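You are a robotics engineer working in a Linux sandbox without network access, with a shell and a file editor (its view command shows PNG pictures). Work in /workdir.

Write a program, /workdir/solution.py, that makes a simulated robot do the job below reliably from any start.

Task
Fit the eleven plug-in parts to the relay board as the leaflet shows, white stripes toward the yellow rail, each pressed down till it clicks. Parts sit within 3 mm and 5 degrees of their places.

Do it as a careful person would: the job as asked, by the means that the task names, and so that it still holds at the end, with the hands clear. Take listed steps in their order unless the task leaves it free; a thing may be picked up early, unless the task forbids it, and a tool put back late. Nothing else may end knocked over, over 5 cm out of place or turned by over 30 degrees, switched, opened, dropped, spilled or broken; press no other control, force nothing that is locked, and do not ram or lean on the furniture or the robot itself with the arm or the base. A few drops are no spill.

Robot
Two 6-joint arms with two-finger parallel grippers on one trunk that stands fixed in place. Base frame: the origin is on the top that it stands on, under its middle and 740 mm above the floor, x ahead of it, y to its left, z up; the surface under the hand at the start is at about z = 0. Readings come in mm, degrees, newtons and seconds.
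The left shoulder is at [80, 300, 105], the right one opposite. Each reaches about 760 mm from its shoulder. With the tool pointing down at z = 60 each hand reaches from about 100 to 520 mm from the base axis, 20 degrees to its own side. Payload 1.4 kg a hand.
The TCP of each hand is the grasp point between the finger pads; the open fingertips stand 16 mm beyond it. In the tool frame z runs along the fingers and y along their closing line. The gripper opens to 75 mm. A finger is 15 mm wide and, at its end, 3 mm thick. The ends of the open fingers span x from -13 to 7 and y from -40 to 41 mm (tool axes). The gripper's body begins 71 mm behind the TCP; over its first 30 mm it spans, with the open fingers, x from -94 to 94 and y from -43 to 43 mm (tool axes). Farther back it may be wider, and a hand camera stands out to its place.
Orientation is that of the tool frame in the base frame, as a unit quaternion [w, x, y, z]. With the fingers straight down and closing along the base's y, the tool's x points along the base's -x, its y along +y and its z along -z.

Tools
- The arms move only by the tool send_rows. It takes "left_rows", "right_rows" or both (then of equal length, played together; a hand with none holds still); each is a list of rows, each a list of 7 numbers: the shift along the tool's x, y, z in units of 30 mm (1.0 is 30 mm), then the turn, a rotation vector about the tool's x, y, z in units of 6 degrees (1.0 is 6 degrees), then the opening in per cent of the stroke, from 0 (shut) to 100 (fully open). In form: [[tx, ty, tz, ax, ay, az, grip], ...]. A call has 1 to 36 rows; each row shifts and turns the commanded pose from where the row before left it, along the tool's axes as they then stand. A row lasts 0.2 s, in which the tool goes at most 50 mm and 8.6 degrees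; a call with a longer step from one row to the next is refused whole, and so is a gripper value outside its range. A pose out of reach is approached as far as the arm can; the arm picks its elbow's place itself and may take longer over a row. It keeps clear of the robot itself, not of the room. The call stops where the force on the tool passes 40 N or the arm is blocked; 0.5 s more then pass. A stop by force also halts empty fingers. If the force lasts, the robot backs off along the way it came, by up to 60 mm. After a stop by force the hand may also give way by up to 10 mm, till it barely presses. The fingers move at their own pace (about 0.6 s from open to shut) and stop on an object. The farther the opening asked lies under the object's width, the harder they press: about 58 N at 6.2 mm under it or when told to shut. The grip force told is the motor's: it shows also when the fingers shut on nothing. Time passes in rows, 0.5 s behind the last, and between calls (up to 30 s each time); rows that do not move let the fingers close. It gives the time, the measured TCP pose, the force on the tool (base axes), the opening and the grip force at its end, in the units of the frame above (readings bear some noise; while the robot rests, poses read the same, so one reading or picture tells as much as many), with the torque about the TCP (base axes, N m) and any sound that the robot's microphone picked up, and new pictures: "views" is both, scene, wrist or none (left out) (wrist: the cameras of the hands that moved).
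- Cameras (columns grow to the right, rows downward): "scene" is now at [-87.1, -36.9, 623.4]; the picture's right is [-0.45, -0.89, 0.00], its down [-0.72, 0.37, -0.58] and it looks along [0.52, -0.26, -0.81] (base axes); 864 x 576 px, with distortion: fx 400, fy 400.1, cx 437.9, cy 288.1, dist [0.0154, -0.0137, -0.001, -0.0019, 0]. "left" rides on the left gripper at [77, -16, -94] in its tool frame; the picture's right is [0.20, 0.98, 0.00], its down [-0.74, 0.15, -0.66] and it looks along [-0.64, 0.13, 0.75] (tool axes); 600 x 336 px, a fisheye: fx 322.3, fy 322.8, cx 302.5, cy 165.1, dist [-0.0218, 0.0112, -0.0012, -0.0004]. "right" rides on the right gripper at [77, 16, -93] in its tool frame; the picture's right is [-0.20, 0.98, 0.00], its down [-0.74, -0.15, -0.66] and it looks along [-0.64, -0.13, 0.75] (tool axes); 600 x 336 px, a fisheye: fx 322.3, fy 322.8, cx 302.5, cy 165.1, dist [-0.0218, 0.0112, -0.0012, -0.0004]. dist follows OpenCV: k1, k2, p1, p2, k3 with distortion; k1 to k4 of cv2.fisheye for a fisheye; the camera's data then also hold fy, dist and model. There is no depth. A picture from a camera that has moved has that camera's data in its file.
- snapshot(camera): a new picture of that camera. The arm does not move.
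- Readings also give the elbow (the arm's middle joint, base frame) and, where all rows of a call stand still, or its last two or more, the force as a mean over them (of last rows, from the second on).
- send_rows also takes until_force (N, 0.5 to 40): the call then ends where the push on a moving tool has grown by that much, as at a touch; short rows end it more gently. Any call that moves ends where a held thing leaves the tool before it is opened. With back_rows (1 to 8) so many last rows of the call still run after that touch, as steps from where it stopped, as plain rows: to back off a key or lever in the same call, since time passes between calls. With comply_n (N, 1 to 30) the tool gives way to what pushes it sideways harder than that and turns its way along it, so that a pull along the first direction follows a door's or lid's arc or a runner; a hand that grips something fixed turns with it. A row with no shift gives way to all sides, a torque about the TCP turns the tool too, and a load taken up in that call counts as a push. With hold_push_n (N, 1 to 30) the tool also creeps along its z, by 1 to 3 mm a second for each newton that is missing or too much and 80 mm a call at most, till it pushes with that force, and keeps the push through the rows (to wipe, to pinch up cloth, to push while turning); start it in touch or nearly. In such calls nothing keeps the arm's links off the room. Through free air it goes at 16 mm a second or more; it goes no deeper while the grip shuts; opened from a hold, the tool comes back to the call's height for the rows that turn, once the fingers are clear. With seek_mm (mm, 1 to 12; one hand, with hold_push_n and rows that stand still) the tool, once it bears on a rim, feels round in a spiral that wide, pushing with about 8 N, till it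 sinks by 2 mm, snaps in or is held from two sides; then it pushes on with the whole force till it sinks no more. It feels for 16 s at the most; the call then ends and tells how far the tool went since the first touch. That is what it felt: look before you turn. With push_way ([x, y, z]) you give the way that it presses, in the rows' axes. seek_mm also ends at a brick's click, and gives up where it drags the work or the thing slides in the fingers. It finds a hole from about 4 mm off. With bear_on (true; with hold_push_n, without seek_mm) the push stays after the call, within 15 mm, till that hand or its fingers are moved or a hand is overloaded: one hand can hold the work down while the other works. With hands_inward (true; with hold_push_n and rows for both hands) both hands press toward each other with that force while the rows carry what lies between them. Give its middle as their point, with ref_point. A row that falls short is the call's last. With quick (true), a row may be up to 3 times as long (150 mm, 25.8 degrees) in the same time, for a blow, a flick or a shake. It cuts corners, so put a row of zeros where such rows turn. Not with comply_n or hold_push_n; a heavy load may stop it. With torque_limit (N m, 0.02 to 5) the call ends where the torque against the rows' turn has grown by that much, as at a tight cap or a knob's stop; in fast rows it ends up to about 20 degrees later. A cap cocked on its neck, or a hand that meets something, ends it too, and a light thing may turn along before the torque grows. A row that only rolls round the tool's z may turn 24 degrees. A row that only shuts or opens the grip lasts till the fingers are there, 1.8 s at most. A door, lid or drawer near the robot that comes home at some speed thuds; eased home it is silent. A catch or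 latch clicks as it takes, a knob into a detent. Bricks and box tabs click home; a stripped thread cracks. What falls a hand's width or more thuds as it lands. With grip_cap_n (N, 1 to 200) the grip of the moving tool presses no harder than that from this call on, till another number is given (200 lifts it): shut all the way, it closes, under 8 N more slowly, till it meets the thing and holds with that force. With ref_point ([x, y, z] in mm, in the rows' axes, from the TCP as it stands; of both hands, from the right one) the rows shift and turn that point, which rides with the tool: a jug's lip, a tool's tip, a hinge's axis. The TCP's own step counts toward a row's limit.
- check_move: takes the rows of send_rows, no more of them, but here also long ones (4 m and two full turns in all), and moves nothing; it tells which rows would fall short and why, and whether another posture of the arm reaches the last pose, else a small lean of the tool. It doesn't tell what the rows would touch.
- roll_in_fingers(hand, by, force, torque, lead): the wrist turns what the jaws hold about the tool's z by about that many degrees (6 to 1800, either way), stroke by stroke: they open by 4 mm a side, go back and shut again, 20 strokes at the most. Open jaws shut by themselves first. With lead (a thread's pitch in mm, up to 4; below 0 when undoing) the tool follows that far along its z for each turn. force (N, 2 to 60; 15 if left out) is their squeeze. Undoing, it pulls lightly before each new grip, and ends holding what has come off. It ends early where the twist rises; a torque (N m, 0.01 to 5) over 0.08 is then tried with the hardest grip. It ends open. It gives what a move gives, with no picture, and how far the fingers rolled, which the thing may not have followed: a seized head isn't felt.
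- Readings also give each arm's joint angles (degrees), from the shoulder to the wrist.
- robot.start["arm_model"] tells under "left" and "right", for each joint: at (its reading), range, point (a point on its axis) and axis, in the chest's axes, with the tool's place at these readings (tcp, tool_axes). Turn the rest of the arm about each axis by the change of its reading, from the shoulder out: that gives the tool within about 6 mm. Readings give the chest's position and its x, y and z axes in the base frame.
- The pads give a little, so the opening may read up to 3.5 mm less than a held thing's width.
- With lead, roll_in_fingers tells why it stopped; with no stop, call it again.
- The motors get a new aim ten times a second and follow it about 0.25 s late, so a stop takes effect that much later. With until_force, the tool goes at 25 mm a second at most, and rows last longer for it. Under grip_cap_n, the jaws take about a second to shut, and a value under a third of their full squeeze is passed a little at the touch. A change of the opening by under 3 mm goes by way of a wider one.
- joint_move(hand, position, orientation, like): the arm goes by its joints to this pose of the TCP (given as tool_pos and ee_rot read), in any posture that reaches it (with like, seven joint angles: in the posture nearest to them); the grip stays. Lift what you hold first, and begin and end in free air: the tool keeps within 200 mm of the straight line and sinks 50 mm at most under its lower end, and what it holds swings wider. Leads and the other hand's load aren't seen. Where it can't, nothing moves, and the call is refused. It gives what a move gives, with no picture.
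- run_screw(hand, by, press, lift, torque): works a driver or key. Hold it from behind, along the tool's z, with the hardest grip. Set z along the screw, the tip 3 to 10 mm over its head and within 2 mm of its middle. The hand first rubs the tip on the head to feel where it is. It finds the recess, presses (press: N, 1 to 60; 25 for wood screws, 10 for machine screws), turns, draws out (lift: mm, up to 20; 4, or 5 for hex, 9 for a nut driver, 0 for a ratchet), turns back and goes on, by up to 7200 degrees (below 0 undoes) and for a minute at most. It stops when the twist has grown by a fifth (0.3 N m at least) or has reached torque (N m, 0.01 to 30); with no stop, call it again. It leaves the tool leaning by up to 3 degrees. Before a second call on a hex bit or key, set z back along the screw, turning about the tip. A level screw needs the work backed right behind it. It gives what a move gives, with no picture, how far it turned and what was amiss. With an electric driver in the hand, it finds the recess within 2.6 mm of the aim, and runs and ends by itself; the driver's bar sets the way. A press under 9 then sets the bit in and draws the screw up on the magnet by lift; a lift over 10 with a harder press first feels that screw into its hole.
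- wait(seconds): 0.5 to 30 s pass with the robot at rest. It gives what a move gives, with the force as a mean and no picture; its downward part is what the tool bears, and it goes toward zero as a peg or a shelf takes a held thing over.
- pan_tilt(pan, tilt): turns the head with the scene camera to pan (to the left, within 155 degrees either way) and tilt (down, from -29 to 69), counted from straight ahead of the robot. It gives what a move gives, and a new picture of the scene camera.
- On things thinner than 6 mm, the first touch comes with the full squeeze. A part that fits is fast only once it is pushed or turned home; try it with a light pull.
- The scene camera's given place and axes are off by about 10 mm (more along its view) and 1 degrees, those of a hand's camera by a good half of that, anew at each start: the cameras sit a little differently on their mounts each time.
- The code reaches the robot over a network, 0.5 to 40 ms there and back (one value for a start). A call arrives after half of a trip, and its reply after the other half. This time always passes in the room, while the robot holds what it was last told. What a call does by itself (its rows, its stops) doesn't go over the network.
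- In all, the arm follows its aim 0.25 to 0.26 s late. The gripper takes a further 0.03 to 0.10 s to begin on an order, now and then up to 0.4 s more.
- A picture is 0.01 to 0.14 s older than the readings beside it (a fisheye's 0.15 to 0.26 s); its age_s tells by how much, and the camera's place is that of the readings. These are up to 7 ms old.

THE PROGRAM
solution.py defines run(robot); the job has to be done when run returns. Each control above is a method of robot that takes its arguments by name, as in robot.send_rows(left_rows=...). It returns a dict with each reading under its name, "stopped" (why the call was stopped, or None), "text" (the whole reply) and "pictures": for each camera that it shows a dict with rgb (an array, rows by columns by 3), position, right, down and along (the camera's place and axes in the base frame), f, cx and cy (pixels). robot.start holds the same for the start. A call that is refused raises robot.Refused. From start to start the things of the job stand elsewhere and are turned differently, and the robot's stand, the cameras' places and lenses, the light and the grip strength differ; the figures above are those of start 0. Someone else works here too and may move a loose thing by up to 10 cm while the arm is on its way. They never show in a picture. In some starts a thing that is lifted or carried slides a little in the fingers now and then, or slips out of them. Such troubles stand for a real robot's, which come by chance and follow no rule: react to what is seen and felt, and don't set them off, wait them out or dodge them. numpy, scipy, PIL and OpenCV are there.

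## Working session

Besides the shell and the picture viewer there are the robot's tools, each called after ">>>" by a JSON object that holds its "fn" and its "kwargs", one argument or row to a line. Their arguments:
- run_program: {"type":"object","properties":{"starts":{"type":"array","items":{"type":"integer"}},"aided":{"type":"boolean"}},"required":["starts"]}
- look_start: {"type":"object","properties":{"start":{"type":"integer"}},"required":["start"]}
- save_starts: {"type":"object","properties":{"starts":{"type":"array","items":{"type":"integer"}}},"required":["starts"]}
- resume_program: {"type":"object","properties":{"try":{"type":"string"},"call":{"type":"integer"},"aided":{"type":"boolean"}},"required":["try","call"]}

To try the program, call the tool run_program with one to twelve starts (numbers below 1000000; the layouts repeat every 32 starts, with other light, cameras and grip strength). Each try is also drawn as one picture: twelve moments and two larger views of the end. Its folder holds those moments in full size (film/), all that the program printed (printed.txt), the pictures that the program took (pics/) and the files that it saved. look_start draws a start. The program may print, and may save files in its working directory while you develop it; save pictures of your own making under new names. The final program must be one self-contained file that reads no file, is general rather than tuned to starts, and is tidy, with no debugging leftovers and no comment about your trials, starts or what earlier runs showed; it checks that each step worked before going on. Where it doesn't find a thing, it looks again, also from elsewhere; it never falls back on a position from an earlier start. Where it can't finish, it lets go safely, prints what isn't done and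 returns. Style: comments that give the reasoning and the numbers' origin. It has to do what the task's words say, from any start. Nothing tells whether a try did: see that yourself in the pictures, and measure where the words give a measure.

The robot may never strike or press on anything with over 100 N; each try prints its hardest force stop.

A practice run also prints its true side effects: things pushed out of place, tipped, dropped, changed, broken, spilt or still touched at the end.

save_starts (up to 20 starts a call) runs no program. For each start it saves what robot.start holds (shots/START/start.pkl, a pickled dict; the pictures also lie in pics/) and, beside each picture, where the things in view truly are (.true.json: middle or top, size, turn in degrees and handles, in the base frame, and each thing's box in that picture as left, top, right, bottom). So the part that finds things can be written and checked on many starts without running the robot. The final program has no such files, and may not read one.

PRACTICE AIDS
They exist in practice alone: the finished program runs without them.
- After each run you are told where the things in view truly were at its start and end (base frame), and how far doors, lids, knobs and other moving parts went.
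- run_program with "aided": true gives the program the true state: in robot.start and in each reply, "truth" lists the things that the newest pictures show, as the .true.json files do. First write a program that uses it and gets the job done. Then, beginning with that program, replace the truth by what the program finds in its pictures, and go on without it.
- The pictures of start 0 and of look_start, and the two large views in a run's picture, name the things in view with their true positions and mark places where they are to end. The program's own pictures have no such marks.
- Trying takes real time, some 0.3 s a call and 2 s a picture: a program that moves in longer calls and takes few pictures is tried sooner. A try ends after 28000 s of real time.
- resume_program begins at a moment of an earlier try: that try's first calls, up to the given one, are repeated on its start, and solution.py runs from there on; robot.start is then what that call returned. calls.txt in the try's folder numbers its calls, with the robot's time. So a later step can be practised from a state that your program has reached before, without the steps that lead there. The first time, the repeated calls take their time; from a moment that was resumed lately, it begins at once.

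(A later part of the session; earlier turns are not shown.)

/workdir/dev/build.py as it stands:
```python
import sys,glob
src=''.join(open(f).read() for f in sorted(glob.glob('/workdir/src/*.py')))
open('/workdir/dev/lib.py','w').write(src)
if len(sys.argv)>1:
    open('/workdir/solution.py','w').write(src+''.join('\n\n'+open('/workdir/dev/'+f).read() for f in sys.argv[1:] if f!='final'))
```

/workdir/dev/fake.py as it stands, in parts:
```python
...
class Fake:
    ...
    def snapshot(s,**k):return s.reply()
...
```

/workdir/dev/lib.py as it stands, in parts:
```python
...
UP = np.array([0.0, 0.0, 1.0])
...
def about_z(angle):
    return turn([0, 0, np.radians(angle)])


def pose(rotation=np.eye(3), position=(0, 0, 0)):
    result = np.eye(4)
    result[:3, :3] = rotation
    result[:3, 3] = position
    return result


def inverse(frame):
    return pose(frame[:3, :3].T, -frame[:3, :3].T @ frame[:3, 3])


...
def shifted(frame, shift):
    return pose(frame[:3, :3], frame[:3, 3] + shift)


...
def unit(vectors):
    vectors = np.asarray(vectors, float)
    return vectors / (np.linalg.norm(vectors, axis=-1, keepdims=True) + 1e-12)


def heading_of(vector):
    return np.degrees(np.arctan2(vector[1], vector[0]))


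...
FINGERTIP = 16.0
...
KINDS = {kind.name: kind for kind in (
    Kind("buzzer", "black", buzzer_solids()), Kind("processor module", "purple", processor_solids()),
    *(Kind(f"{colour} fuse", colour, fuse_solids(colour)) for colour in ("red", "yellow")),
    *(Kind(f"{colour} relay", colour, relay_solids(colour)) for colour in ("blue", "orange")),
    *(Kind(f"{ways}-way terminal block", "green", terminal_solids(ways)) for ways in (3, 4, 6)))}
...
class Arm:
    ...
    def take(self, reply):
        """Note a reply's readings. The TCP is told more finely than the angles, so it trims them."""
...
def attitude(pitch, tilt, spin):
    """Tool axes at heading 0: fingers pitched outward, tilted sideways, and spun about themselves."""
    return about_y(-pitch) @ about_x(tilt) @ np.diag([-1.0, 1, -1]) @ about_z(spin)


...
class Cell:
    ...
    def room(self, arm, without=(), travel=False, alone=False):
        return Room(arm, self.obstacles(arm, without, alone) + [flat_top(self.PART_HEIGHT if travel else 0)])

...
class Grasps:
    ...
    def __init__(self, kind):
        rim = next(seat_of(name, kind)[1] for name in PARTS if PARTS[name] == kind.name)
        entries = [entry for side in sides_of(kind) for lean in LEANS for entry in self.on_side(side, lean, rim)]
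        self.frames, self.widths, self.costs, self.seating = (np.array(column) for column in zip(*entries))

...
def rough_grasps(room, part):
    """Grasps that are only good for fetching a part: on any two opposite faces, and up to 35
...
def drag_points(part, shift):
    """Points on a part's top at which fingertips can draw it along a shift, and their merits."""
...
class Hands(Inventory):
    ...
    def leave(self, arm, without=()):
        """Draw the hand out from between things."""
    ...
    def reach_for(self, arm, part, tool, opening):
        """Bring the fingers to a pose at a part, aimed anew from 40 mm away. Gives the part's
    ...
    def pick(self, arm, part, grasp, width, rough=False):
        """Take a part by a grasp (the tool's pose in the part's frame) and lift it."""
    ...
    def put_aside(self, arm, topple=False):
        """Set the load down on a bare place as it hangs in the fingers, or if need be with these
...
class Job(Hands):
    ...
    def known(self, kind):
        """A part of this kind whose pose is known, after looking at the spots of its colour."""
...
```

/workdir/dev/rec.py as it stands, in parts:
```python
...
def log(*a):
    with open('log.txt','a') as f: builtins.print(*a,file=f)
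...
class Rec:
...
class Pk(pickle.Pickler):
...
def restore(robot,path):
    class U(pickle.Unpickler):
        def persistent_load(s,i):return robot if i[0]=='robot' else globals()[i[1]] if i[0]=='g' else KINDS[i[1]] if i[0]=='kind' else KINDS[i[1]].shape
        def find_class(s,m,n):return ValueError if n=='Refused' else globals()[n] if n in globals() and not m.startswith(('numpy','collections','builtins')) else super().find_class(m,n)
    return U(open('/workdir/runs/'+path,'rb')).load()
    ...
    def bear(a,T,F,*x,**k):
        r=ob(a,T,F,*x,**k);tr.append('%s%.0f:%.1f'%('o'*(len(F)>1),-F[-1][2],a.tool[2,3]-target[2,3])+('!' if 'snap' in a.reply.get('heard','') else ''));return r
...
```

>>> {"fn": "resume_program", "kwargs": {
  "try": "027_start19",
  "call": 559,
  "aided": true
}}

```text
start 19: the program ran to its end; ended at 1092 s after 18 calls; force stops 0; side effects: none; picture: runs/029_start19/film.png
truly, at the start (base frame, mm): blue relay middle [275.0, -176.0, 14.0], turned 147.0 degrees; orange relay middle [397.0, -306.0, 19.0], turned 39.0 degrees; orange relay middle [281.0, 193.0, 19.0], turned 89.0 degrees; blue relay middle [764.0, -434.0, 19.0], turned 116.0 degrees; red fuse middle [160.0, -126.0, 5.0], turned 124.0 degrees; yellow fuse middle [592.0, -606.0, 5.0], turned -105.0 degrees; processor module middle [405.0, -439.0, 13.0], turned -78.0 degrees; plug-in buzzer middle [368.0, -260.0, 16.0], turned 16.0 degrees; three-way terminal block middle [679.0, -587.0, 13.0], turned -26.0 degrees; six-way terminal block middle [517.0, -357.0, 8.0], turned 33.0 degrees; four-way terminal block middle [227.0, -179.0, 13.0], turned -59.0 degrees; kitting block middle [633.0, -385.0, 6.0], turned -45.0 degrees; leaflet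 middle [615.0, -31.0, 133.0], turned -55.0 degrees; kitting block middle [251.0, -4.0, 6.0], turned -45.0 degrees
truly, at the end (base frame, mm): blue relay middle [422.0, -95.0, 45.0], turned -45.0 degrees; orange relay middle [458.0, -131.0, 45.0], turned -45.0 degrees; orange relay middle [493.0, -166.0, 45.0], turned -45.0 degrees; blue relay middle [767.0, -443.0, 11.0], turned 44.0 degrees; red fuse middle [385.0, -132.0, 40.0], turned 135.0 degrees; yellow fuse middle [425.0, -172.0, 40.0], turned 135.0 degrees; processor module middle [470.0, -217.0, 39.0], turned -45.0 degrees; plug-in buzzer middle [510.0, -265.0, 41.0], turned -46.0 degrees; six-way terminal block middle [515.0, -357.0, 8.0], turned 36.0 degrees; four-way terminal block middle [227.0, -179.0, 13.0], turned -59.0 degrees; kitting block middle [629.0, -386.0, 6.0], turned -46.0 degrees; leaflet middle [615.0, -31.0, 133.0], turned -55.0 degrees
```

```bash
cd /workdir; cat runs/029_start19/log.txt | cut -c1-200; cp runs/029_start19/m.png tmp/m.png
```

```text
0 [772.1, -437.8, 30.0] [-3.0, 0.4, -0.4] [([769.0, -441.0, 11.0], -124.0, 90)]
3 [770.4, -437.4, 25.3] [0.3, -0.2, 5.6] [([769.0, -441.0, 10.0], 11.0, 90)]
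6 [768.8, -441.8, 25.1] [-1.0, 1.1, 4.7] [([769.0, -441.0, 10.0], -11.0, 90)]
8 [765.1, -443.4, 25.1] [3.9, -0.1, 3.6] [([769.0, -441.0, 11.0], -105.0, 90)]
10 [759.2, -446.2, 25.0] [5.1, 0.2, 3.2] [([769.0, -441.0, 11.0], -170.0, 90)]
12 [753.4, -449.9, 24.9] [2.2, 0.4, 5.3] [([768.0, -441.0, 11.0], -162.0, 90)]
14 [747.8, -453.9, 25.3] [3.2, 0.1, 4.0] [([767.0, -442.0, 13.0], -134.0, 98)]
17 [730.9, -461.9, 5.8] [6.0, -0.2, 2.1] [([767.0, -443.0, 11.0], 44.0, 90)]
20 [723.2, -463.6, 5.6] [5.5, 0.8, 2.5] [([767.0, -443.0, 11.0], 44.0, 90)]
```

View /workdir/tmp/m.png

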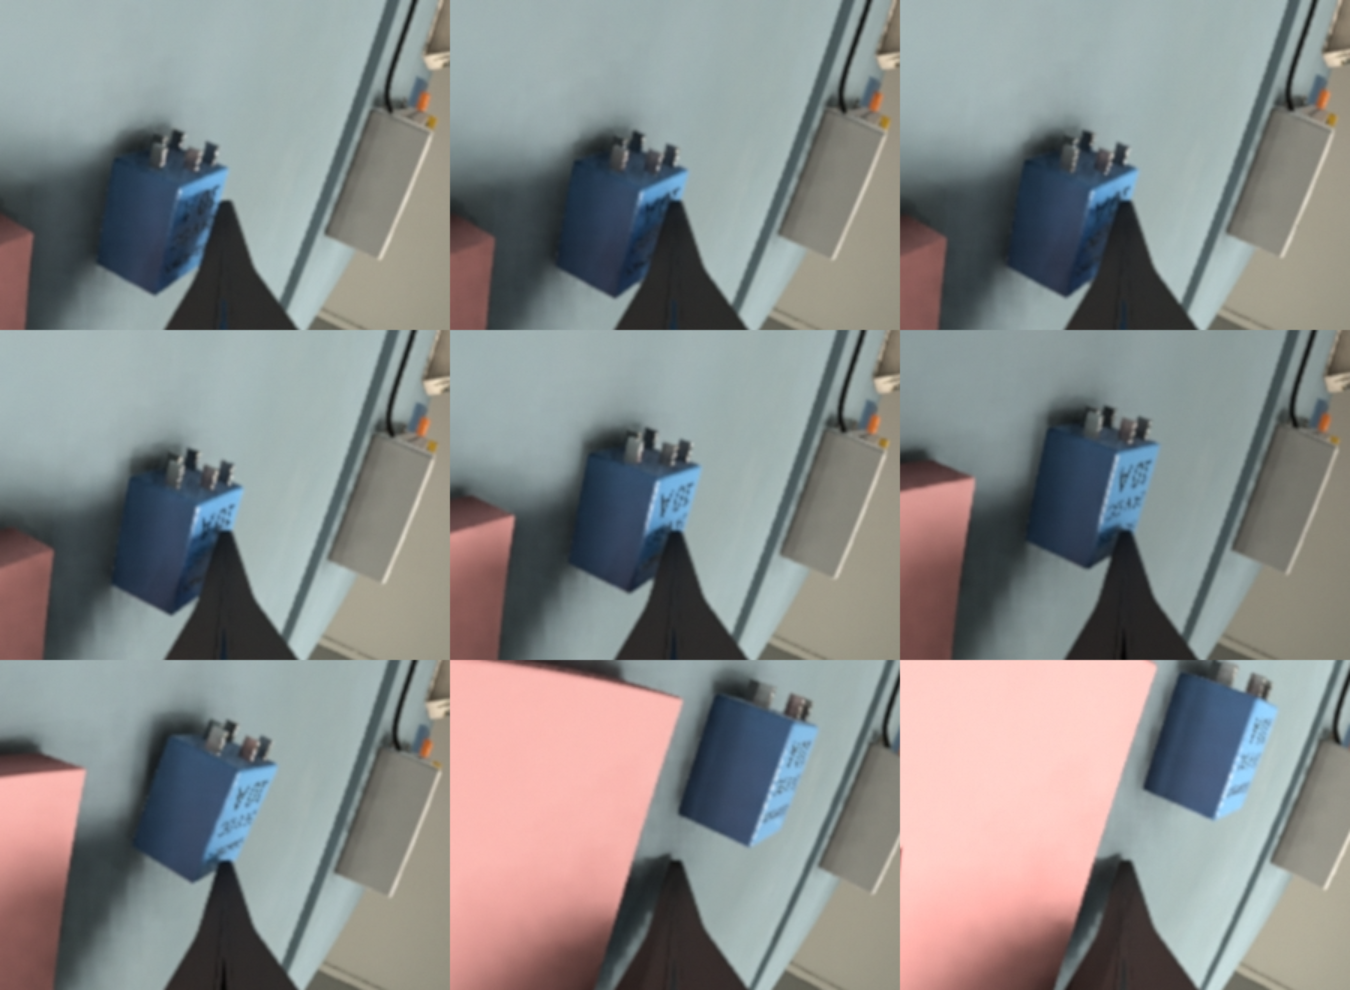

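```bash
cd /workdir; export OMP_NUM_THREADS=1 OPENBLAS_NUM_THREADS=1; cat > dev/exp_fr.py <<'E'
def run(robot):
    robot=Rec(robot);c,x=restore(robot,'027_start19/state529.pkl');robot.n=529
    for a in c.arms.values():a.take(robot.start)
    arm=c.arms['right']
    def where(name,p):
        robot.snapshot(camera='right');t=[t for t in robot.truth if name in t['name'] and np.linalg.norm(p-t['centre'])<70];return (np.array(t[0]['centre']),t[0]['tilt']) if t else (np.zeros(3),0)
    try:
        for kn,name in(('6-way terminal block','six-way'),):
          part=c.known(KINDS[kn]);c.pick(arm,part,*[(inverse(part.pose)@t,w) for _,t,w in rough_grasps(c.room(arm,[part],alone=True),part)][0],rough=True)
          load=arm.load;tool=arm.tool
          c.put_aside(arm);part=c.known(KINDS[kn]);sign=1
          for lean,spin,F,op in ((0,90,4,0),(0,90,4,0),(30,90,4,0),(30,90,4,0),(45,90,4,0),(45,90,4,0),(60,90,4,0),(60,90,4,0),(60,-90,4,0),(60,-90,4,0),(30,0,4,0),(30,0,4,0),(55,70,4,0),(55,70,4,0),(55,110,4,0),(55,110,4,0)):
           try:
            head=heading_of(part.middle-arm.base);axes=about_z(head)@attitude(lean,0,spin)
            corners=axes@np.array([(x,y,FINGERTIP-1) for x in(-6.6,5.4) for y in(-2.9,2.9)]).T;w=np.exp(-corners[2:]/.7)
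            P,m=drag_points(part,np.zeros(3));top=P[m.argmax()]
            tool=pose(axes,top-(corners*w).sum(1)/w.sum())
            shift=15*sign*about_z(head)[:,0];sign=-sign
            c.reach_for(arm,part,shifted(tool,3*UP),0.0);a=where(name,part.middle);t0=arm.tool
            start=shifted(arm.tool,-3*UP);shares=np.r_[0,0,0,np.linspace(0,1,6)]
            arm.bear([shifted(start,s*shift) for s in shares],[-F*UP+.5*F*unit(shift)*(s>0) for s in shares],(0,0,FINGERTIP))
            gone=(arm.tool-t0)[:3,3];f=arm.force;c.leave(arm,[part]);b=where(name,part.middle)
            log('TEST',lean,spin,F,'tool',gone,'%.1f'%(gone@unit(shift)),'part',b[0]-a[0],'%.1f'%((b[0]-a[0])@unit(shift)),b[1]-a[1],f)
            part.pose=shifted(part.pose,(b[0]-a[0])*[1,1,0])
           except Setback as e:log(e);part=c.known(KINDS[kn])
    except Exception:log(traceback.format_exc())
E
python3 - <<'E'
s=open('/workdir/dev/exp_fr.py').read()
s=s.replace("state529.pkl');robot.n=529","state371.pkl');robot.n=371")
a=s.index("        for kn,name");b=s.index("          for lean")
s=s[:a]+"        for kn,name in(('blue relay','blue relay'),):\n          part=c.known(KINDS[kn]);sign=1\n"+s[b:]
open('/workdir/dev/exp_fr.py','w').write(s)
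E
python3 dev/build.py rec.py exp_fr.py
```

```text
(no output)
```

>>> {"fn": "resume_program", "kwargs": {
  "try": "027_start19",
  "call": 371,
  "aided": true
}}

```text
start 19: the program ran to its end; ended at 875 s after 120 calls; force stops 0; side effects: none; picture: runs/030_start19/film.png
truly, at the start (base frame, mm): blue relay middle [275.0, -176.0, 14.0], turned 147.0 degrees; orange relay middle [397.0, -306.0, 19.0], turned 39.0 degrees; orange relay middle [281.0, 193.0, 19.0], turned 89.0 degrees; blue relay middle [764.0, -434.0, 19.0], turned 116.0 degrees; red fuse middle [160.0, -126.0, 5.0], turned 124.0 degrees; yellow fuse middle [592.0, -606.0, 5.0], turned -105.0 degrees; processor module middle [405.0, -439.0, 13.0], turned -78.0 degrees; plug-in buzzer middle [368.0, -260.0, 16.0], turned 16.0 degrees; three-way terminal block middle [679.0, -587.0, 13.0], turned -26.0 degrees; six-way terminal block middle [517.0, -357.0, 8.0], turned 33.0 degrees; four-way terminal block middle [227.0, -179.0, 13.0], turned -59.0 degrees; kitting block middle [633.0, -385.0, 6.0], turned -45.0 degrees; leaflet middle [615.0, -31.0, 133.0], turned -55.0 degrees; kitting block middle [251.0, -4.0, 6.0], turned -45.0 degrees
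truly, at the end (base frame, mm): blue relay middle [265.0, -177.0, 14.0], turned 146.0 degrees; orange relay middle [397.0, -306.0, 19.0], turned 39.0 degrees; orange relay middle [281.0, 193.0, 19.0], turned 89.0 degrees; blue relay middle [764.0, -434.0, 19.0], turned 116.0 degrees; red fuse middle [385.0, -132.0, 40.0], turned 135.0 degrees; yellow fuse middle [425.0, -172.0, 40.0], turned 135.0 degrees; processor module middle [470.0, -217.0, 39.0], turned -45.0 degrees; plug-in buzzer middle [510.0, -265.0, 41.0], turned -46.0 degrees; three-way terminal block middle [679.0, -587.0, 13.0], turned -26.0 degrees; six-way terminal block middle [517.0, -357.0, 8.0], turned 33.0 degrees; four-way terminal block middle [227.0, -179.0, 13.0], turned -59.0 degrees; kitting block middle [251.0, -4.0, 6.0], turned -45.0 degrees; leaflet middle [615.0, -31.0, 133.0], turned -55.0 degrees; kitting block middle [633.0, -385.0, 6.0], turned -45.0 degrees
```

```bash
cd /workdir; grep -v "^  recheck" runs/030_start19/log.txt | cut -c1-200
```

```text
inspect 4 blue [ 262.5 -167.2   12. ] -> blue relay [ 275.7 -176.1   13.3] yaw 147 tilt 91 | true blue rela [275.0, -176.0, 14.0] 147.0 90
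 X 386 5 recheck the blue relay is not where it was 0.88/0.30/1076
the blue relay is not where it was
inspect 7 blue [ 262.5 -171.2   12. ] -> blue relay [ 275.6 -175.9   13.4] yaw 147 tilt 91 | true blue rela [275.0, -176.0, 14.0] 147.0 90
TEST 0 90 4 tool [-12.1  -7.6  -2.7] 14.3 part [-10.  -6.   0.] 11.7 0 [1.3 1.1 6.3]
TEST 30 90 4 tool [15.6  7.2 -4.3] 17.2 part [17.  9.  0.] 19.2 0 [-1.9 -1.5  3.6]
TEST 30 90 4 tool [-11.6  -5.8  -3.9] 12.9 part [-11.  -3.   0.] 11.1 0 [2.2 0.9 5.3]
TEST 45 90 4 tool [11.7  5.9 -3.8] 13.1 part [9. 4. 0.] 9.8 0 [-2.6 -0.3  2.8]
TEST 45 90 4 tool [-14.5  -6.9  -6. ] 16.0 part [-14.  -4.   0.] 14.2 0 [2.6 0.9 4.6]
no straight way to the part
no straight way to the part
no straight way to the part
no straight way to the part
TEST 30 0 4 tool [13.5  7.9 -2.5] 15.7 part [11.  6.  0.] 12.5 0 [-3.4 -2.2  6.6]
TEST 30 0 4 tool [-12.   -7.9  -2.2] 14.4 part [-10.  -6.   0.] 11.7 0 [1.9 1.3 4.4]
TEST 55 70 4 tool [11.1  5.  -4.7] 12.2 part [-1.  0.  0.] -0.9 0 [-0.9 -1.6  2.3]
TEST 55 70 4 tool [-9.9 -3.9 -5. ] 10.5 part [-1. -1.  0.] 1.4 0 [2.3 0.9 3.7]
no straight way to the part
no straight way to the part
```

```bash
cd /workdir; ls; wc -l src/*; export OMP_NUM_THREADS=1 OPENBLAS_NUM_THREADS=1; python3 dev/build.py rec.py; cat src/82_job.py
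```

```text
dev
pics
runs
shots
solution.py
src
start0
tmp
   218 src/10_geometry.py
    71 src/20_models.py
   124 src/22_parts.py
   220 src/30_picture.py
   277 src/40_arm.py
   138 src/44_survey.py
   200 src/46_room.py
   134 src/50_find.py
   199 src/52_locate.py
    59 src/54_spot.py
   274 src/60_cell.py
   196 src/64_inventory.py
   131 src/70_grasp.py
   107 src/72_rough.py
    69 src/74_plan.py
   217 src/78_hands.py
   357 src/82_job.py
  2991 total

# ------------------------------------------------------------------------------- the job

class Job(Hands):
    """Fits the parts one by one, in the leaflet's order."""

    def __init__(self, robot):
        super().__init__(robot)
        # Grasps that were tried to no avail, by kind: the arm, and the tool's pose.
        self.failures = collections.defaultdict(list)
        self.fetched, self.false_spots = collections.Counter(), []

    def first_look(self):
        """Use the pictures of the start, while the arms still stand as they show them."""
        pictures = self.robot.start["pictures"]
        scene = self.develop(pictures["scene"])
        for hand, arm in self.arms.items():
            self.sight_fingers(self.develop(pictures[hand], arm))
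        self.find_fixtures(scene)

    def prepare(self):
        """Find the fixtures, calibrate the arm that has the board, and spot the parts."""
        for heading in (0, -35, 35, -70, 70):
            if not self.leaflet:
                self.find_fixtures(self.overlook(400 * about_z(heading)[:, 0]))
        if not self.leaflet:
            raise Setback("the board or the leaflet is not to be seen")
        self.look_round()
        self.make_ready(self.fitter)
        self.board.doubt = 1.0
        for block in self.look_round():
            self.look_down(self.fitter, block.middle)

    def make_ready(self, arm):
        if arm not in self.calibrated:
            self.calibrate(arm, 7 if arm is self.fitter else 5)
            self.calibrated.add(arm)

    # ---- finding

    def known(self, kind):
        """A part of this kind whose pose is known, after looking at the spots of its colour."""
        def remoteness(thing):
            seen_before = sum(np.linalg.norm(thing.middle - point) < 40 for point in self.false_spots)
            return np.linalg.norm(thing.middle - self.board.middle) + 1000 * seen_before

        for _ in range(8):
            parts = [part for part in self.parts if part.kind is kind]
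            spots = [spot for spot in self.spots if spot.colour == kind.colour]
            if parts or not spots:
                break
            self.examine(min(spots, key=remoteness))
        return min(parts, key=remoteness, default=None)

    def examine(self, spot):
        """Inspect a spot with the nearer arm, and with the other if that leaves it unclear."""
        for arm in sorted(self.arms.values(), key=lambda arm: arm is not self.nearest_arm(spot.middle)):
            if np.linalg.norm(spot.middle - arm.base) < 800:
                self.make_ready(arm)
                part = self.inspect(spot, arm)
                if part:
                    return part
                if not self.seen_unclearly:
                    break
        self.false_spots.append(spot.middle)
        self.forget_spots(spot.colour, spot.middle)
        return None

    def find(self, kind):
        """A part of this kind, or None. If none is known, look round with the head, and then with
        the hands at all that the head cannot see to be bare bench."""
        part = self.known(kind)
        if not part:
            self.look_round()
            part = self.known(kind)
        hidden = BENCH_GRID[self.on_bench(BENCH_GRID) & ~self.clear_now]
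        while not part and len(hidden) > 12:
            crowd = [len(near) for near in KDTree(hidden).query_ball_point(hidden, 90)]
            point = hidden[np.argmax(crowd)]
            arm = self.nearest_arm(point)
            self.make_ready(arm)
            picture = self.look_down(arm, point)
            distances = np.linalg.norm(hidden - point, axis=1)
            looked_at = np.array([distance < 60 or distance < 130 and bool(picture and self.unhidden(picture, other + 12 * UP))
                                  for other, distance in zip(hidden, distances)])
            hidden, part = hidden[~looked_at], self.known(kind)
        return part

    # ---- bringing a part to its socket

    def seats(self, name, kind):
        seat = self.board.pose @ seat_of(name, kind)[0]
        return np.array([seat] if kind.striped else [seat, seat @ pose(about_z(180))])

    def shunned(self, arm, kind, tools):
        """A cost for grasps that are like ones that have failed."""
        costs = np.zeros(len(tools))
        for hand, tool in self.failures[kind]:
            turned = np.abs(tools[:, :3, :3] - tool[:3, :3]).sum((1, 2))
            costs += (hand is arm) * 4 * np.exp(-turned / 1.5) * (np.linalg.norm(tools[:, :3, 3] - tool[:3, 3], axis=1) < 50)
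        return costs

    def advance(self, name, part):
        """One step with a part: into its socket, or to where that is easier."""
        kind = part.kind
        for spot in [spot for spot in self.spots if np.linalg.norm(spot.middle - part.middle) < 75]:
            if spot in self.spots:
                self.examine(spot)
        if part not in self.parts:
            return
        plan = Plan(self, kind, self.seats(name, kind), [part])
        tools = part.pose @ plan.grasps.frames
        picks = plan.picks(part, lambda arm: self.shunned(arm, kind, tools) + (arm is not self.fitter))
        for _, arm, index in picks[:25]:
            if self.can_reach(arm, plan.rooms[arm], tools[index], plan.grasps.widths[index] + 6):
                self.failures[kind].append((arm, tools[index]))
                self.pick(arm, part, plan.grasps.frames[index], plan.grasps.widths[index])
                return self.deliver(arm, name, plan, plan.grasps.seating[index])
        return self.shift_roughly(part, plan.rooms)

    def can_reach(self, arm, room, tool, opening):
        hover = way_out(room, tool, opening)
        if hover is not None and self.can_go(arm, arm.postures_for(hover), opening):
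            self.make_ready(arm)
            return True
        return False

    def shift_roughly(self, part, rooms):
        """Fetch or drag a part that no proper grasp can take where it lies."""
        kind, options = part.kind, []
        for arm, room in rooms.items():
            found = rough_grasps(room, part)
            shunned = self.shunned(arm, kind, np.array([tool for _, tool, _ in found]).reshape(-1, 4, 4))
            options += [(cost + extra, arm, tool, width, None) for (cost, tool, width), extra in zip(found, shunned)]
            for rank, shift in enumerate(drag_shifts(room, part)[:12:3]):
                tools = np.array(drag_touches(room, part, shift)).reshape(-1, 4, 4)
                costs = 5 + rank / 2 + np.arange(len(tools)) / 40 + self.shunned(arm, kind, tools)
                options += [(cost, arm, tool, 0.0, shift) for cost, tool in zip(costs, tools)]
        for _, arm, tool, width, shift in sorted(options, key=lambda option: option[0])[:150]:
            if self.can_reach(arm, rooms[arm], tool, width and width + 3):
                self.failures[kind].append((arm, tool))
                if shift is not None:
                    return self.drag(arm, part, tool, shift)
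                self.pick(arm, part, inverse(part.pose) @ tool, width, rough=True)
                # If fetching it once has not helped, it lies on a side that no grasp can undo.
                self.fetched[kind] += 1
                return self.put_aside(arm, topple=self.fetched[kind] % 2 == 0)
        self.lose(part)
        raise Setback(f"no way to get at the {kind.name}")

    def deliver(self, arm, name, plan, may_seat):
        load = arm.load
        self.look_at_load(arm)
        for is_seat, frame in plan.destinations(arm, load, may_seat):
            tool = frame @ inverse(load.in_tool)
            hover = shifted(tool, 32 * UP) if is_seat else way_out(plan.rooms[arm], tool, load.width, load)
            if hover is not None and self.can_go(arm, arm.postures_for(hover)):
                if not is_seat:
                    return self.set_down(arm, frame)
                return self.insert(arm, name, inverse(self.board.pose) @ frame)
        raise Setback(f"the {load.kind.name} cannot go anywhere as it is held")

    # ---- plugging in

    def aim(self, arm, seat):
        """The tool's pose when the load is home, from one picture of both load and socket."""
        picture = self.look_at_load(arm)
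        others = [*self.bodies([self.board]), arm.load.body(picture.tool)]
        fit = Fit([picture], BOARD, self.board.pose, stiffness(2.5, 0.8), (8, 5, 3, 2, 2), others,
                  pivot=apply(self.board.pose, seat[:3, 3]))
        target = (fit.pose if fit.share > 0.3 else self.board.pose) @ seat @ inverse(arm.load.in_tool)
        if hold_costs(self.room(arm), shifted(target, 2 * UP)[None], arm.load.width, 0.5)[0] == np.inf:
            raise Setback(f"the {arm.load.kind.name} cannot be seated as it now sits")
        return target

    def insert(self, arm, name, seat):
        """Plug the load into its socket till it clicks."""
        load = arm.load
        for attempt in range(3):
            # A green part that has slid in the fingers does not show that over the green board.
            if attempt and load.kind.colour == "green":
                self.show_load(arm)
            if not attempt or load.kind.colour == "green":
                self.go(arm, arm.postures_for(shifted(self.board.pose @ seat @ inverse(load.in_tool), 32 * UP)))
                arm.slide(shifted(self.aim(arm, seat), 19 * UP), rest=1)
            target = self.aim(arm, seat)
            arm.slide(shifted(target, 16 * UP), rest=1)
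            arm.settle(shifted(target, 13 * UP), 1.0)
            arm.slide(shifted(target, 9 * UP), 2, rest=1)
            if self.push_home(arm, target):
                break
            arm.slide(shifted(target, 20 * UP), 6, rest=1)
        else:
            self.leave(arm)
            raise Setback(f"the {load.kind.name} does not go into {name}")
        arm.load = None
        arm.send([], opening=load.width + 7, rest=1)
        self.leave(arm)
        self.fitted[name] = Thing(load.kind, load.kind.shape, self.board.pose @ seat, doubt=0.5)
        self.confirm(name, arm, [self.snap(arm)], popped="pop" in arm.sounds.rpartition("snap")[2])

    def push_home(self, arm, target):
        """Let the pins feel for their slots, then press harder and harder. True at the click."""
        pins, arm.sounds = arm.load.in_tool[:3, 3], ""
        start = shifted(target, 7 * UP)
        arm.bear([start], [-3 * UP], pins, rest=2)
        for sideways in (1.6, 2.4, 3.2):
            # Against the friction of pins and joints, 2.4 N move the part about 3 mm.
            angles = np.radians(np.arange(30, 361, 30))
            circle = np.c_[sideways * np.cos(angles), sideways * np.sin(angles), np.full(12, -3)]
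            arm.bear([start] * 13, [*circle, -3 * UP], pins)
            self.check_grip(arm)
            here = arm.tool
            # What sinks past the seat without a click is beside the socket.
            if here[2, 3] < target[2, 3] - 1.5 and "snap" not in arm.sounds:
                break
            for force in (7, 12, 17, 22, 27):
                if "snap" in arm.sounds:
                    break
                before = arm.tool[2, 3]
                arm.bear([shifted(here, (target[2, 3] + 1 - here[2, 3]) * UP)], [-force * UP], pins)
                # Pins that stand on the socket's floor are not forced.
                if force >= 12 and arm.tool[2, 3] > max(before - 1, target[2, 3] + 5):
                    break
            if "snap" in arm.sounds:
                return True
        return False

    # ---- checking

    def shows_seated(self, part, pictures):
        """Whether the pictures show a part in its seat, and its stripe on the right side."""
        bodies = self.bodies([part])
        crops = [Crop(picture, part.middle, part.kind.colour, bodies) for picture in pictures]
        right, wrong = (Guess(part.kind, part.pose @ pose(about_z(angle)), False, crops, bodies, stiffness(1.5, 0.7))
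                        for angle in (0, 180))
        return (right.filled + 1.5 * right.fit.share > 1.0 and is_seated(right.pose, part)
                and (not part.kind.striped or right.merit > 0.97 * wrong.merit))

    def confirm(self, name, arm, pictures, popped=False):
        """Make sure of a part that has clicked. If in doubt, it is inspected like a loose one; it
        counts as loose if it is then found elsewhere, is gone, or was heard to come out."""
        part = self.fitted[name]
        if pictures and not popped and self.shows_seated(part, pictures):
            return
        del self.fitted[name]
        try:
            found = self.inspect(Spot(part.kind.colour, part.middle, 500), arm)
        except Setback:
            found, self.seen_unclearly = None, True
        # A green part is hard to make out on the green board, so there the click is believed.
        unsure = not found and (self.seen_unclearly or part.kind.colour == "green")
        if popped or not (unsure or found and is_seated(found.pose, part)):
            raise Setback(f"the {part.kind.name} is not seated in {name}")
        self.parts = [other for other in self.parts if other is not found]
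        self.forget_spots(part.kind.colour, part.middle)
        self.fitted[name] = part

    def review(self):
        """Look the whole board over from above."""
        arm = self.fitter
        pictures = [self.look_down(arm, apply(self.board.pose, (x, 0, PCB_TOP))) for x in (-60, 60)]
        for name in list(self.fitted):
            with self.trying(name):
                self.confirm(name, arm, [picture for picture in pictures if picture])

    # ---- the whole

    @property
    def troubles(self):
        """A picture that shows nothing of use can leave a fit without data: a setback too."""
        return Setback, self.robot.Refused, ValueError, IndexError, cv2.error

    @contextlib.contextmanager
    def trying(self, what):
        """After a setback the hands are made free, and the job goes on."""
        try:
            yield
        except self.troubles as trouble:
            print(f"setback at {what}: {trouble}")
            self.free_hands()

    def free_hands(self):
        """Draw the hands out from between things and set down what they hold: on a bare place,
        or as a last resort straight below, so that nothing is ever dropped."""
        for arm, last_resort in itertools.product(self.arms.values(), (False, False, False, True)):
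            try:
                self.check_grip(arm)
                spheres = arm.load and arm.load.spheres
                if not arm.parked and self.room(arm, travel=True).gaps(arm.posture[None], arm.width, spheres).min() < 0:
                    self.leave(arm)
                if arm.load and last_resort:
                    height = apply(arm.tool, spheres[:, :3])[:, 2].min()
                    self.lose(self.lower_and_release(arm, shifted(arm.tool, -height * UP)))
                elif arm.load:
                    self.put_aside(arm)
            except self.troubles as trouble:
                print(f"setback at freeing the {arm.hand} hand: {trouble}")

    def fit(self, name, kind):
        """A part may have to be dragged, fetched, turned and handed over before it can go in."""
        for _ in range(10):
            with self.trying(name):
                part = self.find(kind)
                if not part:
                    print(f"no {kind.name} is to be found")
                    break
                self.advance(name, part)
            if name in self.fitted:
                del self.failures[kind], self.fetched[kind]
                break

    def fit_all(self, step):
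        """What fails is tried again after the rest of its step, which may have been in the way."""
        for name in 2 * list(step):
            if name not in self.fitted:
                self.fit(name, KINDS[step[name]])

    def assemble(self):
        with self.trying("the first look"):
            self.first_look()
        for _ in range(3):
            with self.trying("getting ready"):
                self.prepare()
                break
        else:
            return
        for step in STEPS:
            self.fit_all(step)
        with self.trying("the last look"):
            self.review()
        self.fit_all(PARTS)

    def work(self):
        try:
            self.assemble()
            for arm in 2 * list(self.arms.values()):
                with self.trying("drawing back"):
                    if self.leaflet and not arm.parked:
                        self.park(arm)
        except Stuck as stuck:
            print(stuck)
            with contextlib.suppress(Stuck):
                self.free_hands()
        left = [f"{name} ({kind})" for name, kind in PARTS.items() if name not in self.fitted]
        print("not fitted: " + ", ".join(left) if left else "all eleven parts are fitted")


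def is_seated(frame, part):
    """The task's limits: 3 mm and 5 degrees. A fuse fits either way round."""
    miss = inverse(part.pose) @ frame
    angle = min(angle_of(about_z(spin) @ miss[:3, :3]) for spin in ((0,) if part.kind.striped else (0, 180)))
    return np.linalg.norm(apply(miss, part.shape.middle) - part.shape.middle) < 3 and angle < 5


def run(robot):
    Job(robot).work()
```

```bash
cd /workdir; cat src/78_hands.py
```

```text
# ------------------------------------------------------------------------ handling parts

def in_axes(frame, information):
    """An information matrix that is given in a frame's axes, in those of the base."""
    axes = np.kron(np.eye(2), frame[:3, :3])
    return axes @ information @ axes.T


class Hands(Inventory):
    """Takes parts up and sets them down. Each step is aimed from a picture taken just before."""

    def approach(self, arm, target):
        """A slow straight move that ends at a touch. Gives how far it stayed short, in mm. The
        joints' friction alone can stop it once, so only a try that gains nothing is a touch."""
        way = unit((target - arm.tool)[:3, 3])
        for _ in range(4):
            before = arm.tool
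            arm.slide(target, 10, rest=1, until_force=13)
            short, gained = (target - arm.tool)[:3, 3] @ way, (arm.tool - before)[:3, 3] @ way
            if short < 1.2:
                return 0.0
            if gained < 0.7 and (arm.reply["stopped"] or arm.force @ way < -5):
                break
        arm.relax()
        return short

    def leave(self, arm, without=()):
        """Draw the hand out from between things."""
        room = self.room(arm, without)
        for distance in (40, 20):
            end = way_out(room, arm.tool, arm.width, arm.load, distance)
            if end is not None:
                return arm.slide(end, 14, rest=1)
        return arm.slide(shifted(arm.tool, -30 * arm.tool[:3, 2]), 10, rest=1)

    def recheck(self, picture, part):
        """Fit a part anew in a close picture. If it is not as it was, it becomes a spot again."""
        bodies = self.bodies([part])
        crop = Crop(picture, part.middle, part.kind.colour, bodies)
        moved = crop.likeliest(part.kind, part.pose, grid_in((-12, -12, 0), (12, 12, 0), 2), UP, (-6, 0, 6), part.middle)
        guess = max((Guess(part.kind, start, part.resting, [crop], bodies, part.prior(2.5, 3, 1.2, 0.7))
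                     for start in (part.pose, moved)), key=lambda guess: guess.filled + 1.5 * guess.fit.share)
        if guess.fit.share < 0.3 or guess.filled + 1.5 * guess.fit.share < 1.2:
            self.lose(part)
            self.notice(picture)
            raise Setback(f"the {part.kind.name} is not where it was")
        self.notice(picture, sure=part)
        return guess.pose

    def lose(self, part, shift=0.0):
        """The part has to be looked at again before anything more is done with it."""
        if part in self.parts:
            self.parts.remove(part)
        self.spots.append(Spot(part.kind.colour, part.middle + shift, 500))

    def reach_for(self, arm, part, tool, opening):
        """Bring the fingers to a pose at a part, aimed anew from 40 mm away. Gives the part's
        pose in the tool frame."""
        hover = way_out(self.room(arm, [part], alone=True), tool, opening)
        if hover is None:
            raise Setback("no straight way to the part")
        self.go(arm, arm.postures_for(hover), opening)
        way, grasp = hover[:3, 3] - tool[:3, 3], inverse(part.pose) @ tool
        seen = self.recheck(self.snap(arm), part)
        tool = within_reach(arm, seen @ grasp)
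        arm.slide(within_reach(arm, shifted(tool, 0.7 * way)), rest=1)
        short = self.approach(arm, tool)
        # Shut fingers, which are to drag the part, may as well bear on pins that stand up.
        if short > (4 if opening else 8):
            self.leave(arm, [part])
            self.lose(part)
            raise Setback(f"the fingers met something {short:.0f} mm early")
        arm.settle(shifted(tool, (short and short + 0.7) * unit(way)), 1.2)
        return inverse(arm.tool) @ seen

    def pick(self, arm, part, grasp, width, rough=False):
        """Take a part by a grasp (the tool's pose in the part's frame) and lift it."""
        room, tool = self.room(arm, [part], alone=True), part.pose @ grasp
        # Open as wide as leaves the fingers as far from other things as from the part.
        plays = np.array([8, 6, 4.5, 3, 2, 1.5])
        free = [room.gaps(arm.postures_for(tool[None]), width + 2 * play)[0] for play in plays]
        free = [gap[:-1].min() if gap[-1] > min(free[-1][-1], 1.5) - 0.3 else -1 for gap in free]
        opening = min(width + 2 * plays[np.argmax(np.minimum(free, plays))], STROKE)
        in_tool = self.reach_for(arm, part, tool, opening)
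        arm.send([], opening=0, rest=1, grip_cap_n=25 if rough else 200)
        # The pads give by up to 3.5 mm.
        if not (arm.width > 4 if rough else width - 4.5 < arm.width < width + 2.5):
            felt = arm.width
            arm.send([], opening=opening, rest=1)
            self.leave(arm, [part])
            self.lose(part)
            raise Setback(f"the fingers closed to {felt:.1f} mm, not {width:.1f}")
        self.parts.remove(part)
        arm.load = Load(part.kind, in_tool if rough else squared_up(in_tool, grasp), arm.width + 1 if rough else width)
        self.leave(arm)
        self.check_grip(arm)

    def sight_load(self, picture, load):
        """Find how the part now sits in the fingers. It can slide between the pads and turn about
        their closing line, but hardly in other ways. False if it is not made out."""
        kind, tool = load.kind, picture.tool
        expected, pivot = tool @ load.in_tool, apply(tool, (0, 0, 8))
        bodies = self.bodies()
        crop = Crop(picture, apply(expected, kind.shape.middle), kind.colour, bodies)
        slides = grid_in((-10, 0, -8), (10, 0, 12), 2) @ tool[:3, :3].T
        start, spin = expected, 1
        if kind.name == "buzzer":
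            # Held by its round can, it can also spin about that.
            start, spin = crop.likeliest(kind, expected, slides[np.linalg.norm(slides, axis=1) < 3], expected[:3, 2],
                                         range(-60, 61, 5), apply(expected, kind.shape.solids[2][1].mean(0))), 3
        slid = crop.likeliest(kind, start, slides, tool[:3, 1], range(-40, 41, 5), pivot)
        kept, moved = (Guess(kind, frame, False, [crop], bodies, in_axes(tool, stiffness([s, 0.5, s], [1, 2 * s, spin])))
                       for frame, s in ((expected, 1.0), (slid, 3)))
        # The farther it would have slid, the more clearly that has to show.
        angle, distance = angle_of(inverse(expected) @ moved.pose), np.linalg.norm(moved.middle - kept.middle)
        due = max((0.04 + 0.004 * angle + 0.01 * distance) * kept.merit, angle + 8 * distance)
        guess = moved if moved.merit > kept.merit + due and moved.fit.share > kept.fit.share - 0.02 else kept
        load.in_tool = inverse(tool) @ guess.pose
        # With its own colour behind it, too little of a part stands out to speak against it.
        return guess.filled + 1.5 * guess.fit.share > 0.65 or guess.telling < 200

    def look_at_load(self, arm):
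        """A picture in which the load has been found anew."""
        self.check_grip(arm)
        picture = self.snap(arm)
        if abs(arm.width - arm.load.width + 1) > 3.5 or not self.sight_load(picture, arm.load):
            raise Setback(f"the {arm.load.kind.name} sits amiss in the fingers")
        return picture

    def show_load(self, arm):
        """Carry the load to the nearest place where the camera sees no board behind it, and find
        it anew there."""
        start, load = arm.tool, arm.load
        eye = (start @ self.survey.mount(arm.hand))[:3, 3]
        rays = unit(apply(start @ load.in_tool, load.kind.shape.hull) - eye)
        for shift in sorted(grid_in((-240, -240, 30), (240, 240, 90), 30), key=np.linalg.norm):
            posture = arm.postures_for(shifted(start, shift))
            if ((cast([self.board.body], eye + shift, rays)[1] < 0).all() and arm.spare(posture) > 3
                    and self.room(arm, travel=True).clearance(posture[None], load.width, load.spheres)[0] > 10
                    and self.can_go(arm, posture)):
                self.go(arm, posture)
                self.look_at_load(arm)
                return

    def set_down(self, arm, frame):
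        """Set the load down in a pose, and see how it has come to rest."""
        load = arm.load
        hover = way_out(self.room(arm, alone=True), frame @ inverse(load.in_tool), load.width, load)
        if hover is None:
            raise Setback("no straight way down")
        self.go(arm, arm.postures_for(hover))
        picture = self.look_at_load(arm)
        self.notice(picture, [load.body(picture.tool)])
        tool = frame @ inverse(load.in_tool)
        if hold_costs(self.room(arm), shifted(tool, 1.5 * UP)[None], load.width, 1)[0] == np.inf:
            raise Setback("the part cannot be set down as it now sits")
        arm.slide(shifted(tool, 7 * UP), 14, rest=1)
        part = self.lower_and_release(arm, tool)
        flat = laid_flat(load.kind, part.pose, self.ground)
        if flat is not None:
            part.pose, part.resting = flat, True
        part.pose = self.recheck(self.snap(arm), part)

    def lower_and_release(self, arm, tool):
        """Lower the load till it bears on the bench, and let go of it."""
        load = arm.load
        self.approach(arm, shifted(tool, -6 * UP))
        self.check_grip(arm)
        part = Thing(load.kind, load.kind.shape, arm.tool @ load.in_tool, False, 1.5)
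        arm.load = None
        arm.send([], opening=load.width + 12, rest=1)
        self.leave(arm)
        self.parts.append(part)
        return part

    def put_aside(self, arm, topple=False):
        """Set the load down on a bare place as it hangs in the fingers, or if need be with these
        nearer to upright. To `topple` it, it is tilted so far that it falls onto another side."""
        load, room, held = arm.load, self.room(arm, alone=True), arm.tool[:3, :3]
        upright = rotvec_of(turn_between(held[:, 2], -UP))
        choices = ([held @ about_y(angle) for angle in (70, -70, 50, -50)] if topple
                   else [turn(share * upright) @ held for share in (0, 0.3, 0.6, 1)])
        axes = np.array([about_z(heading) @ choice for choice in choices for heading in range(0, 360, 15)])
        lowest = np.vstack([load.spheres, finger_spheres(load.width + 12)])
        heights = -(axes[:, 2] @ lowest[:, :3].T - lowest[:, 3]).min(1)
        tools = np.array([[pose(rotation, place + (height + 0.5) * UP) for rotation, height in zip(axes, heights)]
                          for place in self.bare_places()]).reshape(-1, len(axes), 4, 4)
        costs = hold_costs(room, tools, load.width, 6) + np.repeat([0, 3, 5, 6], 24)
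        costs += np.linalg.norm(tools[..., :3, 3] - self.fitter.base, axis=-1) / 200
        for index in np.argsort(costs.ravel())[:30]:
            tool = tools.reshape(-1, 4, 4)[index]
            hover = way_out(room, tool, load.width, load) if costs.flat[index] < np.inf else None
            if hover is not None and self.can_go(arm, arm.postures_for(hover)):
                self.go(arm, arm.postures_for(hover))
                return self.lose(self.lower_and_release(arm, tool))
        raise Setback("no place to put the part")

    def drag(self, arm, part, tool, shift):
        """Draw a part along the bench: the fingertips grip better on it than it does on the bench."""
        raised = shifted(tool, 3 * UP)
        self.reach_for(arm, part, raised, 0.0)
        start, tip = shifted(arm.tool, -3 * UP), (0, 0, FINGERTIP)
        shares = np.r_[0, 0, 0, np.linspace(0, 1, int(np.linalg.norm(shift) / 3))]
        arm.bear([shifted(start, share * shift) for share in shares], [-4 * UP + 2 * unit(shift) * (share > 0) for share in shares], tip)
        gone = (arm.tool - start)[:3, 3] * [1, 1, 0]
        self.leave(arm, [part])
        self.lose(part, gone)


def within_reach(arm, tool):
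    """The pose itself, or one up to 6 mm nearer to the arm's base if that is needed."""
    inward = unit((arm.base - tool[:3, 3]) * [1, 1, 0])
    for distance in np.arange(0, 6.1, 0.5):
        if arm.spare(arm.postures_for(shifted(tool, distance * inward))) > 0.5:
            return shifted(tool, distance * inward)
    raise Setback("the part is out of reach")
```

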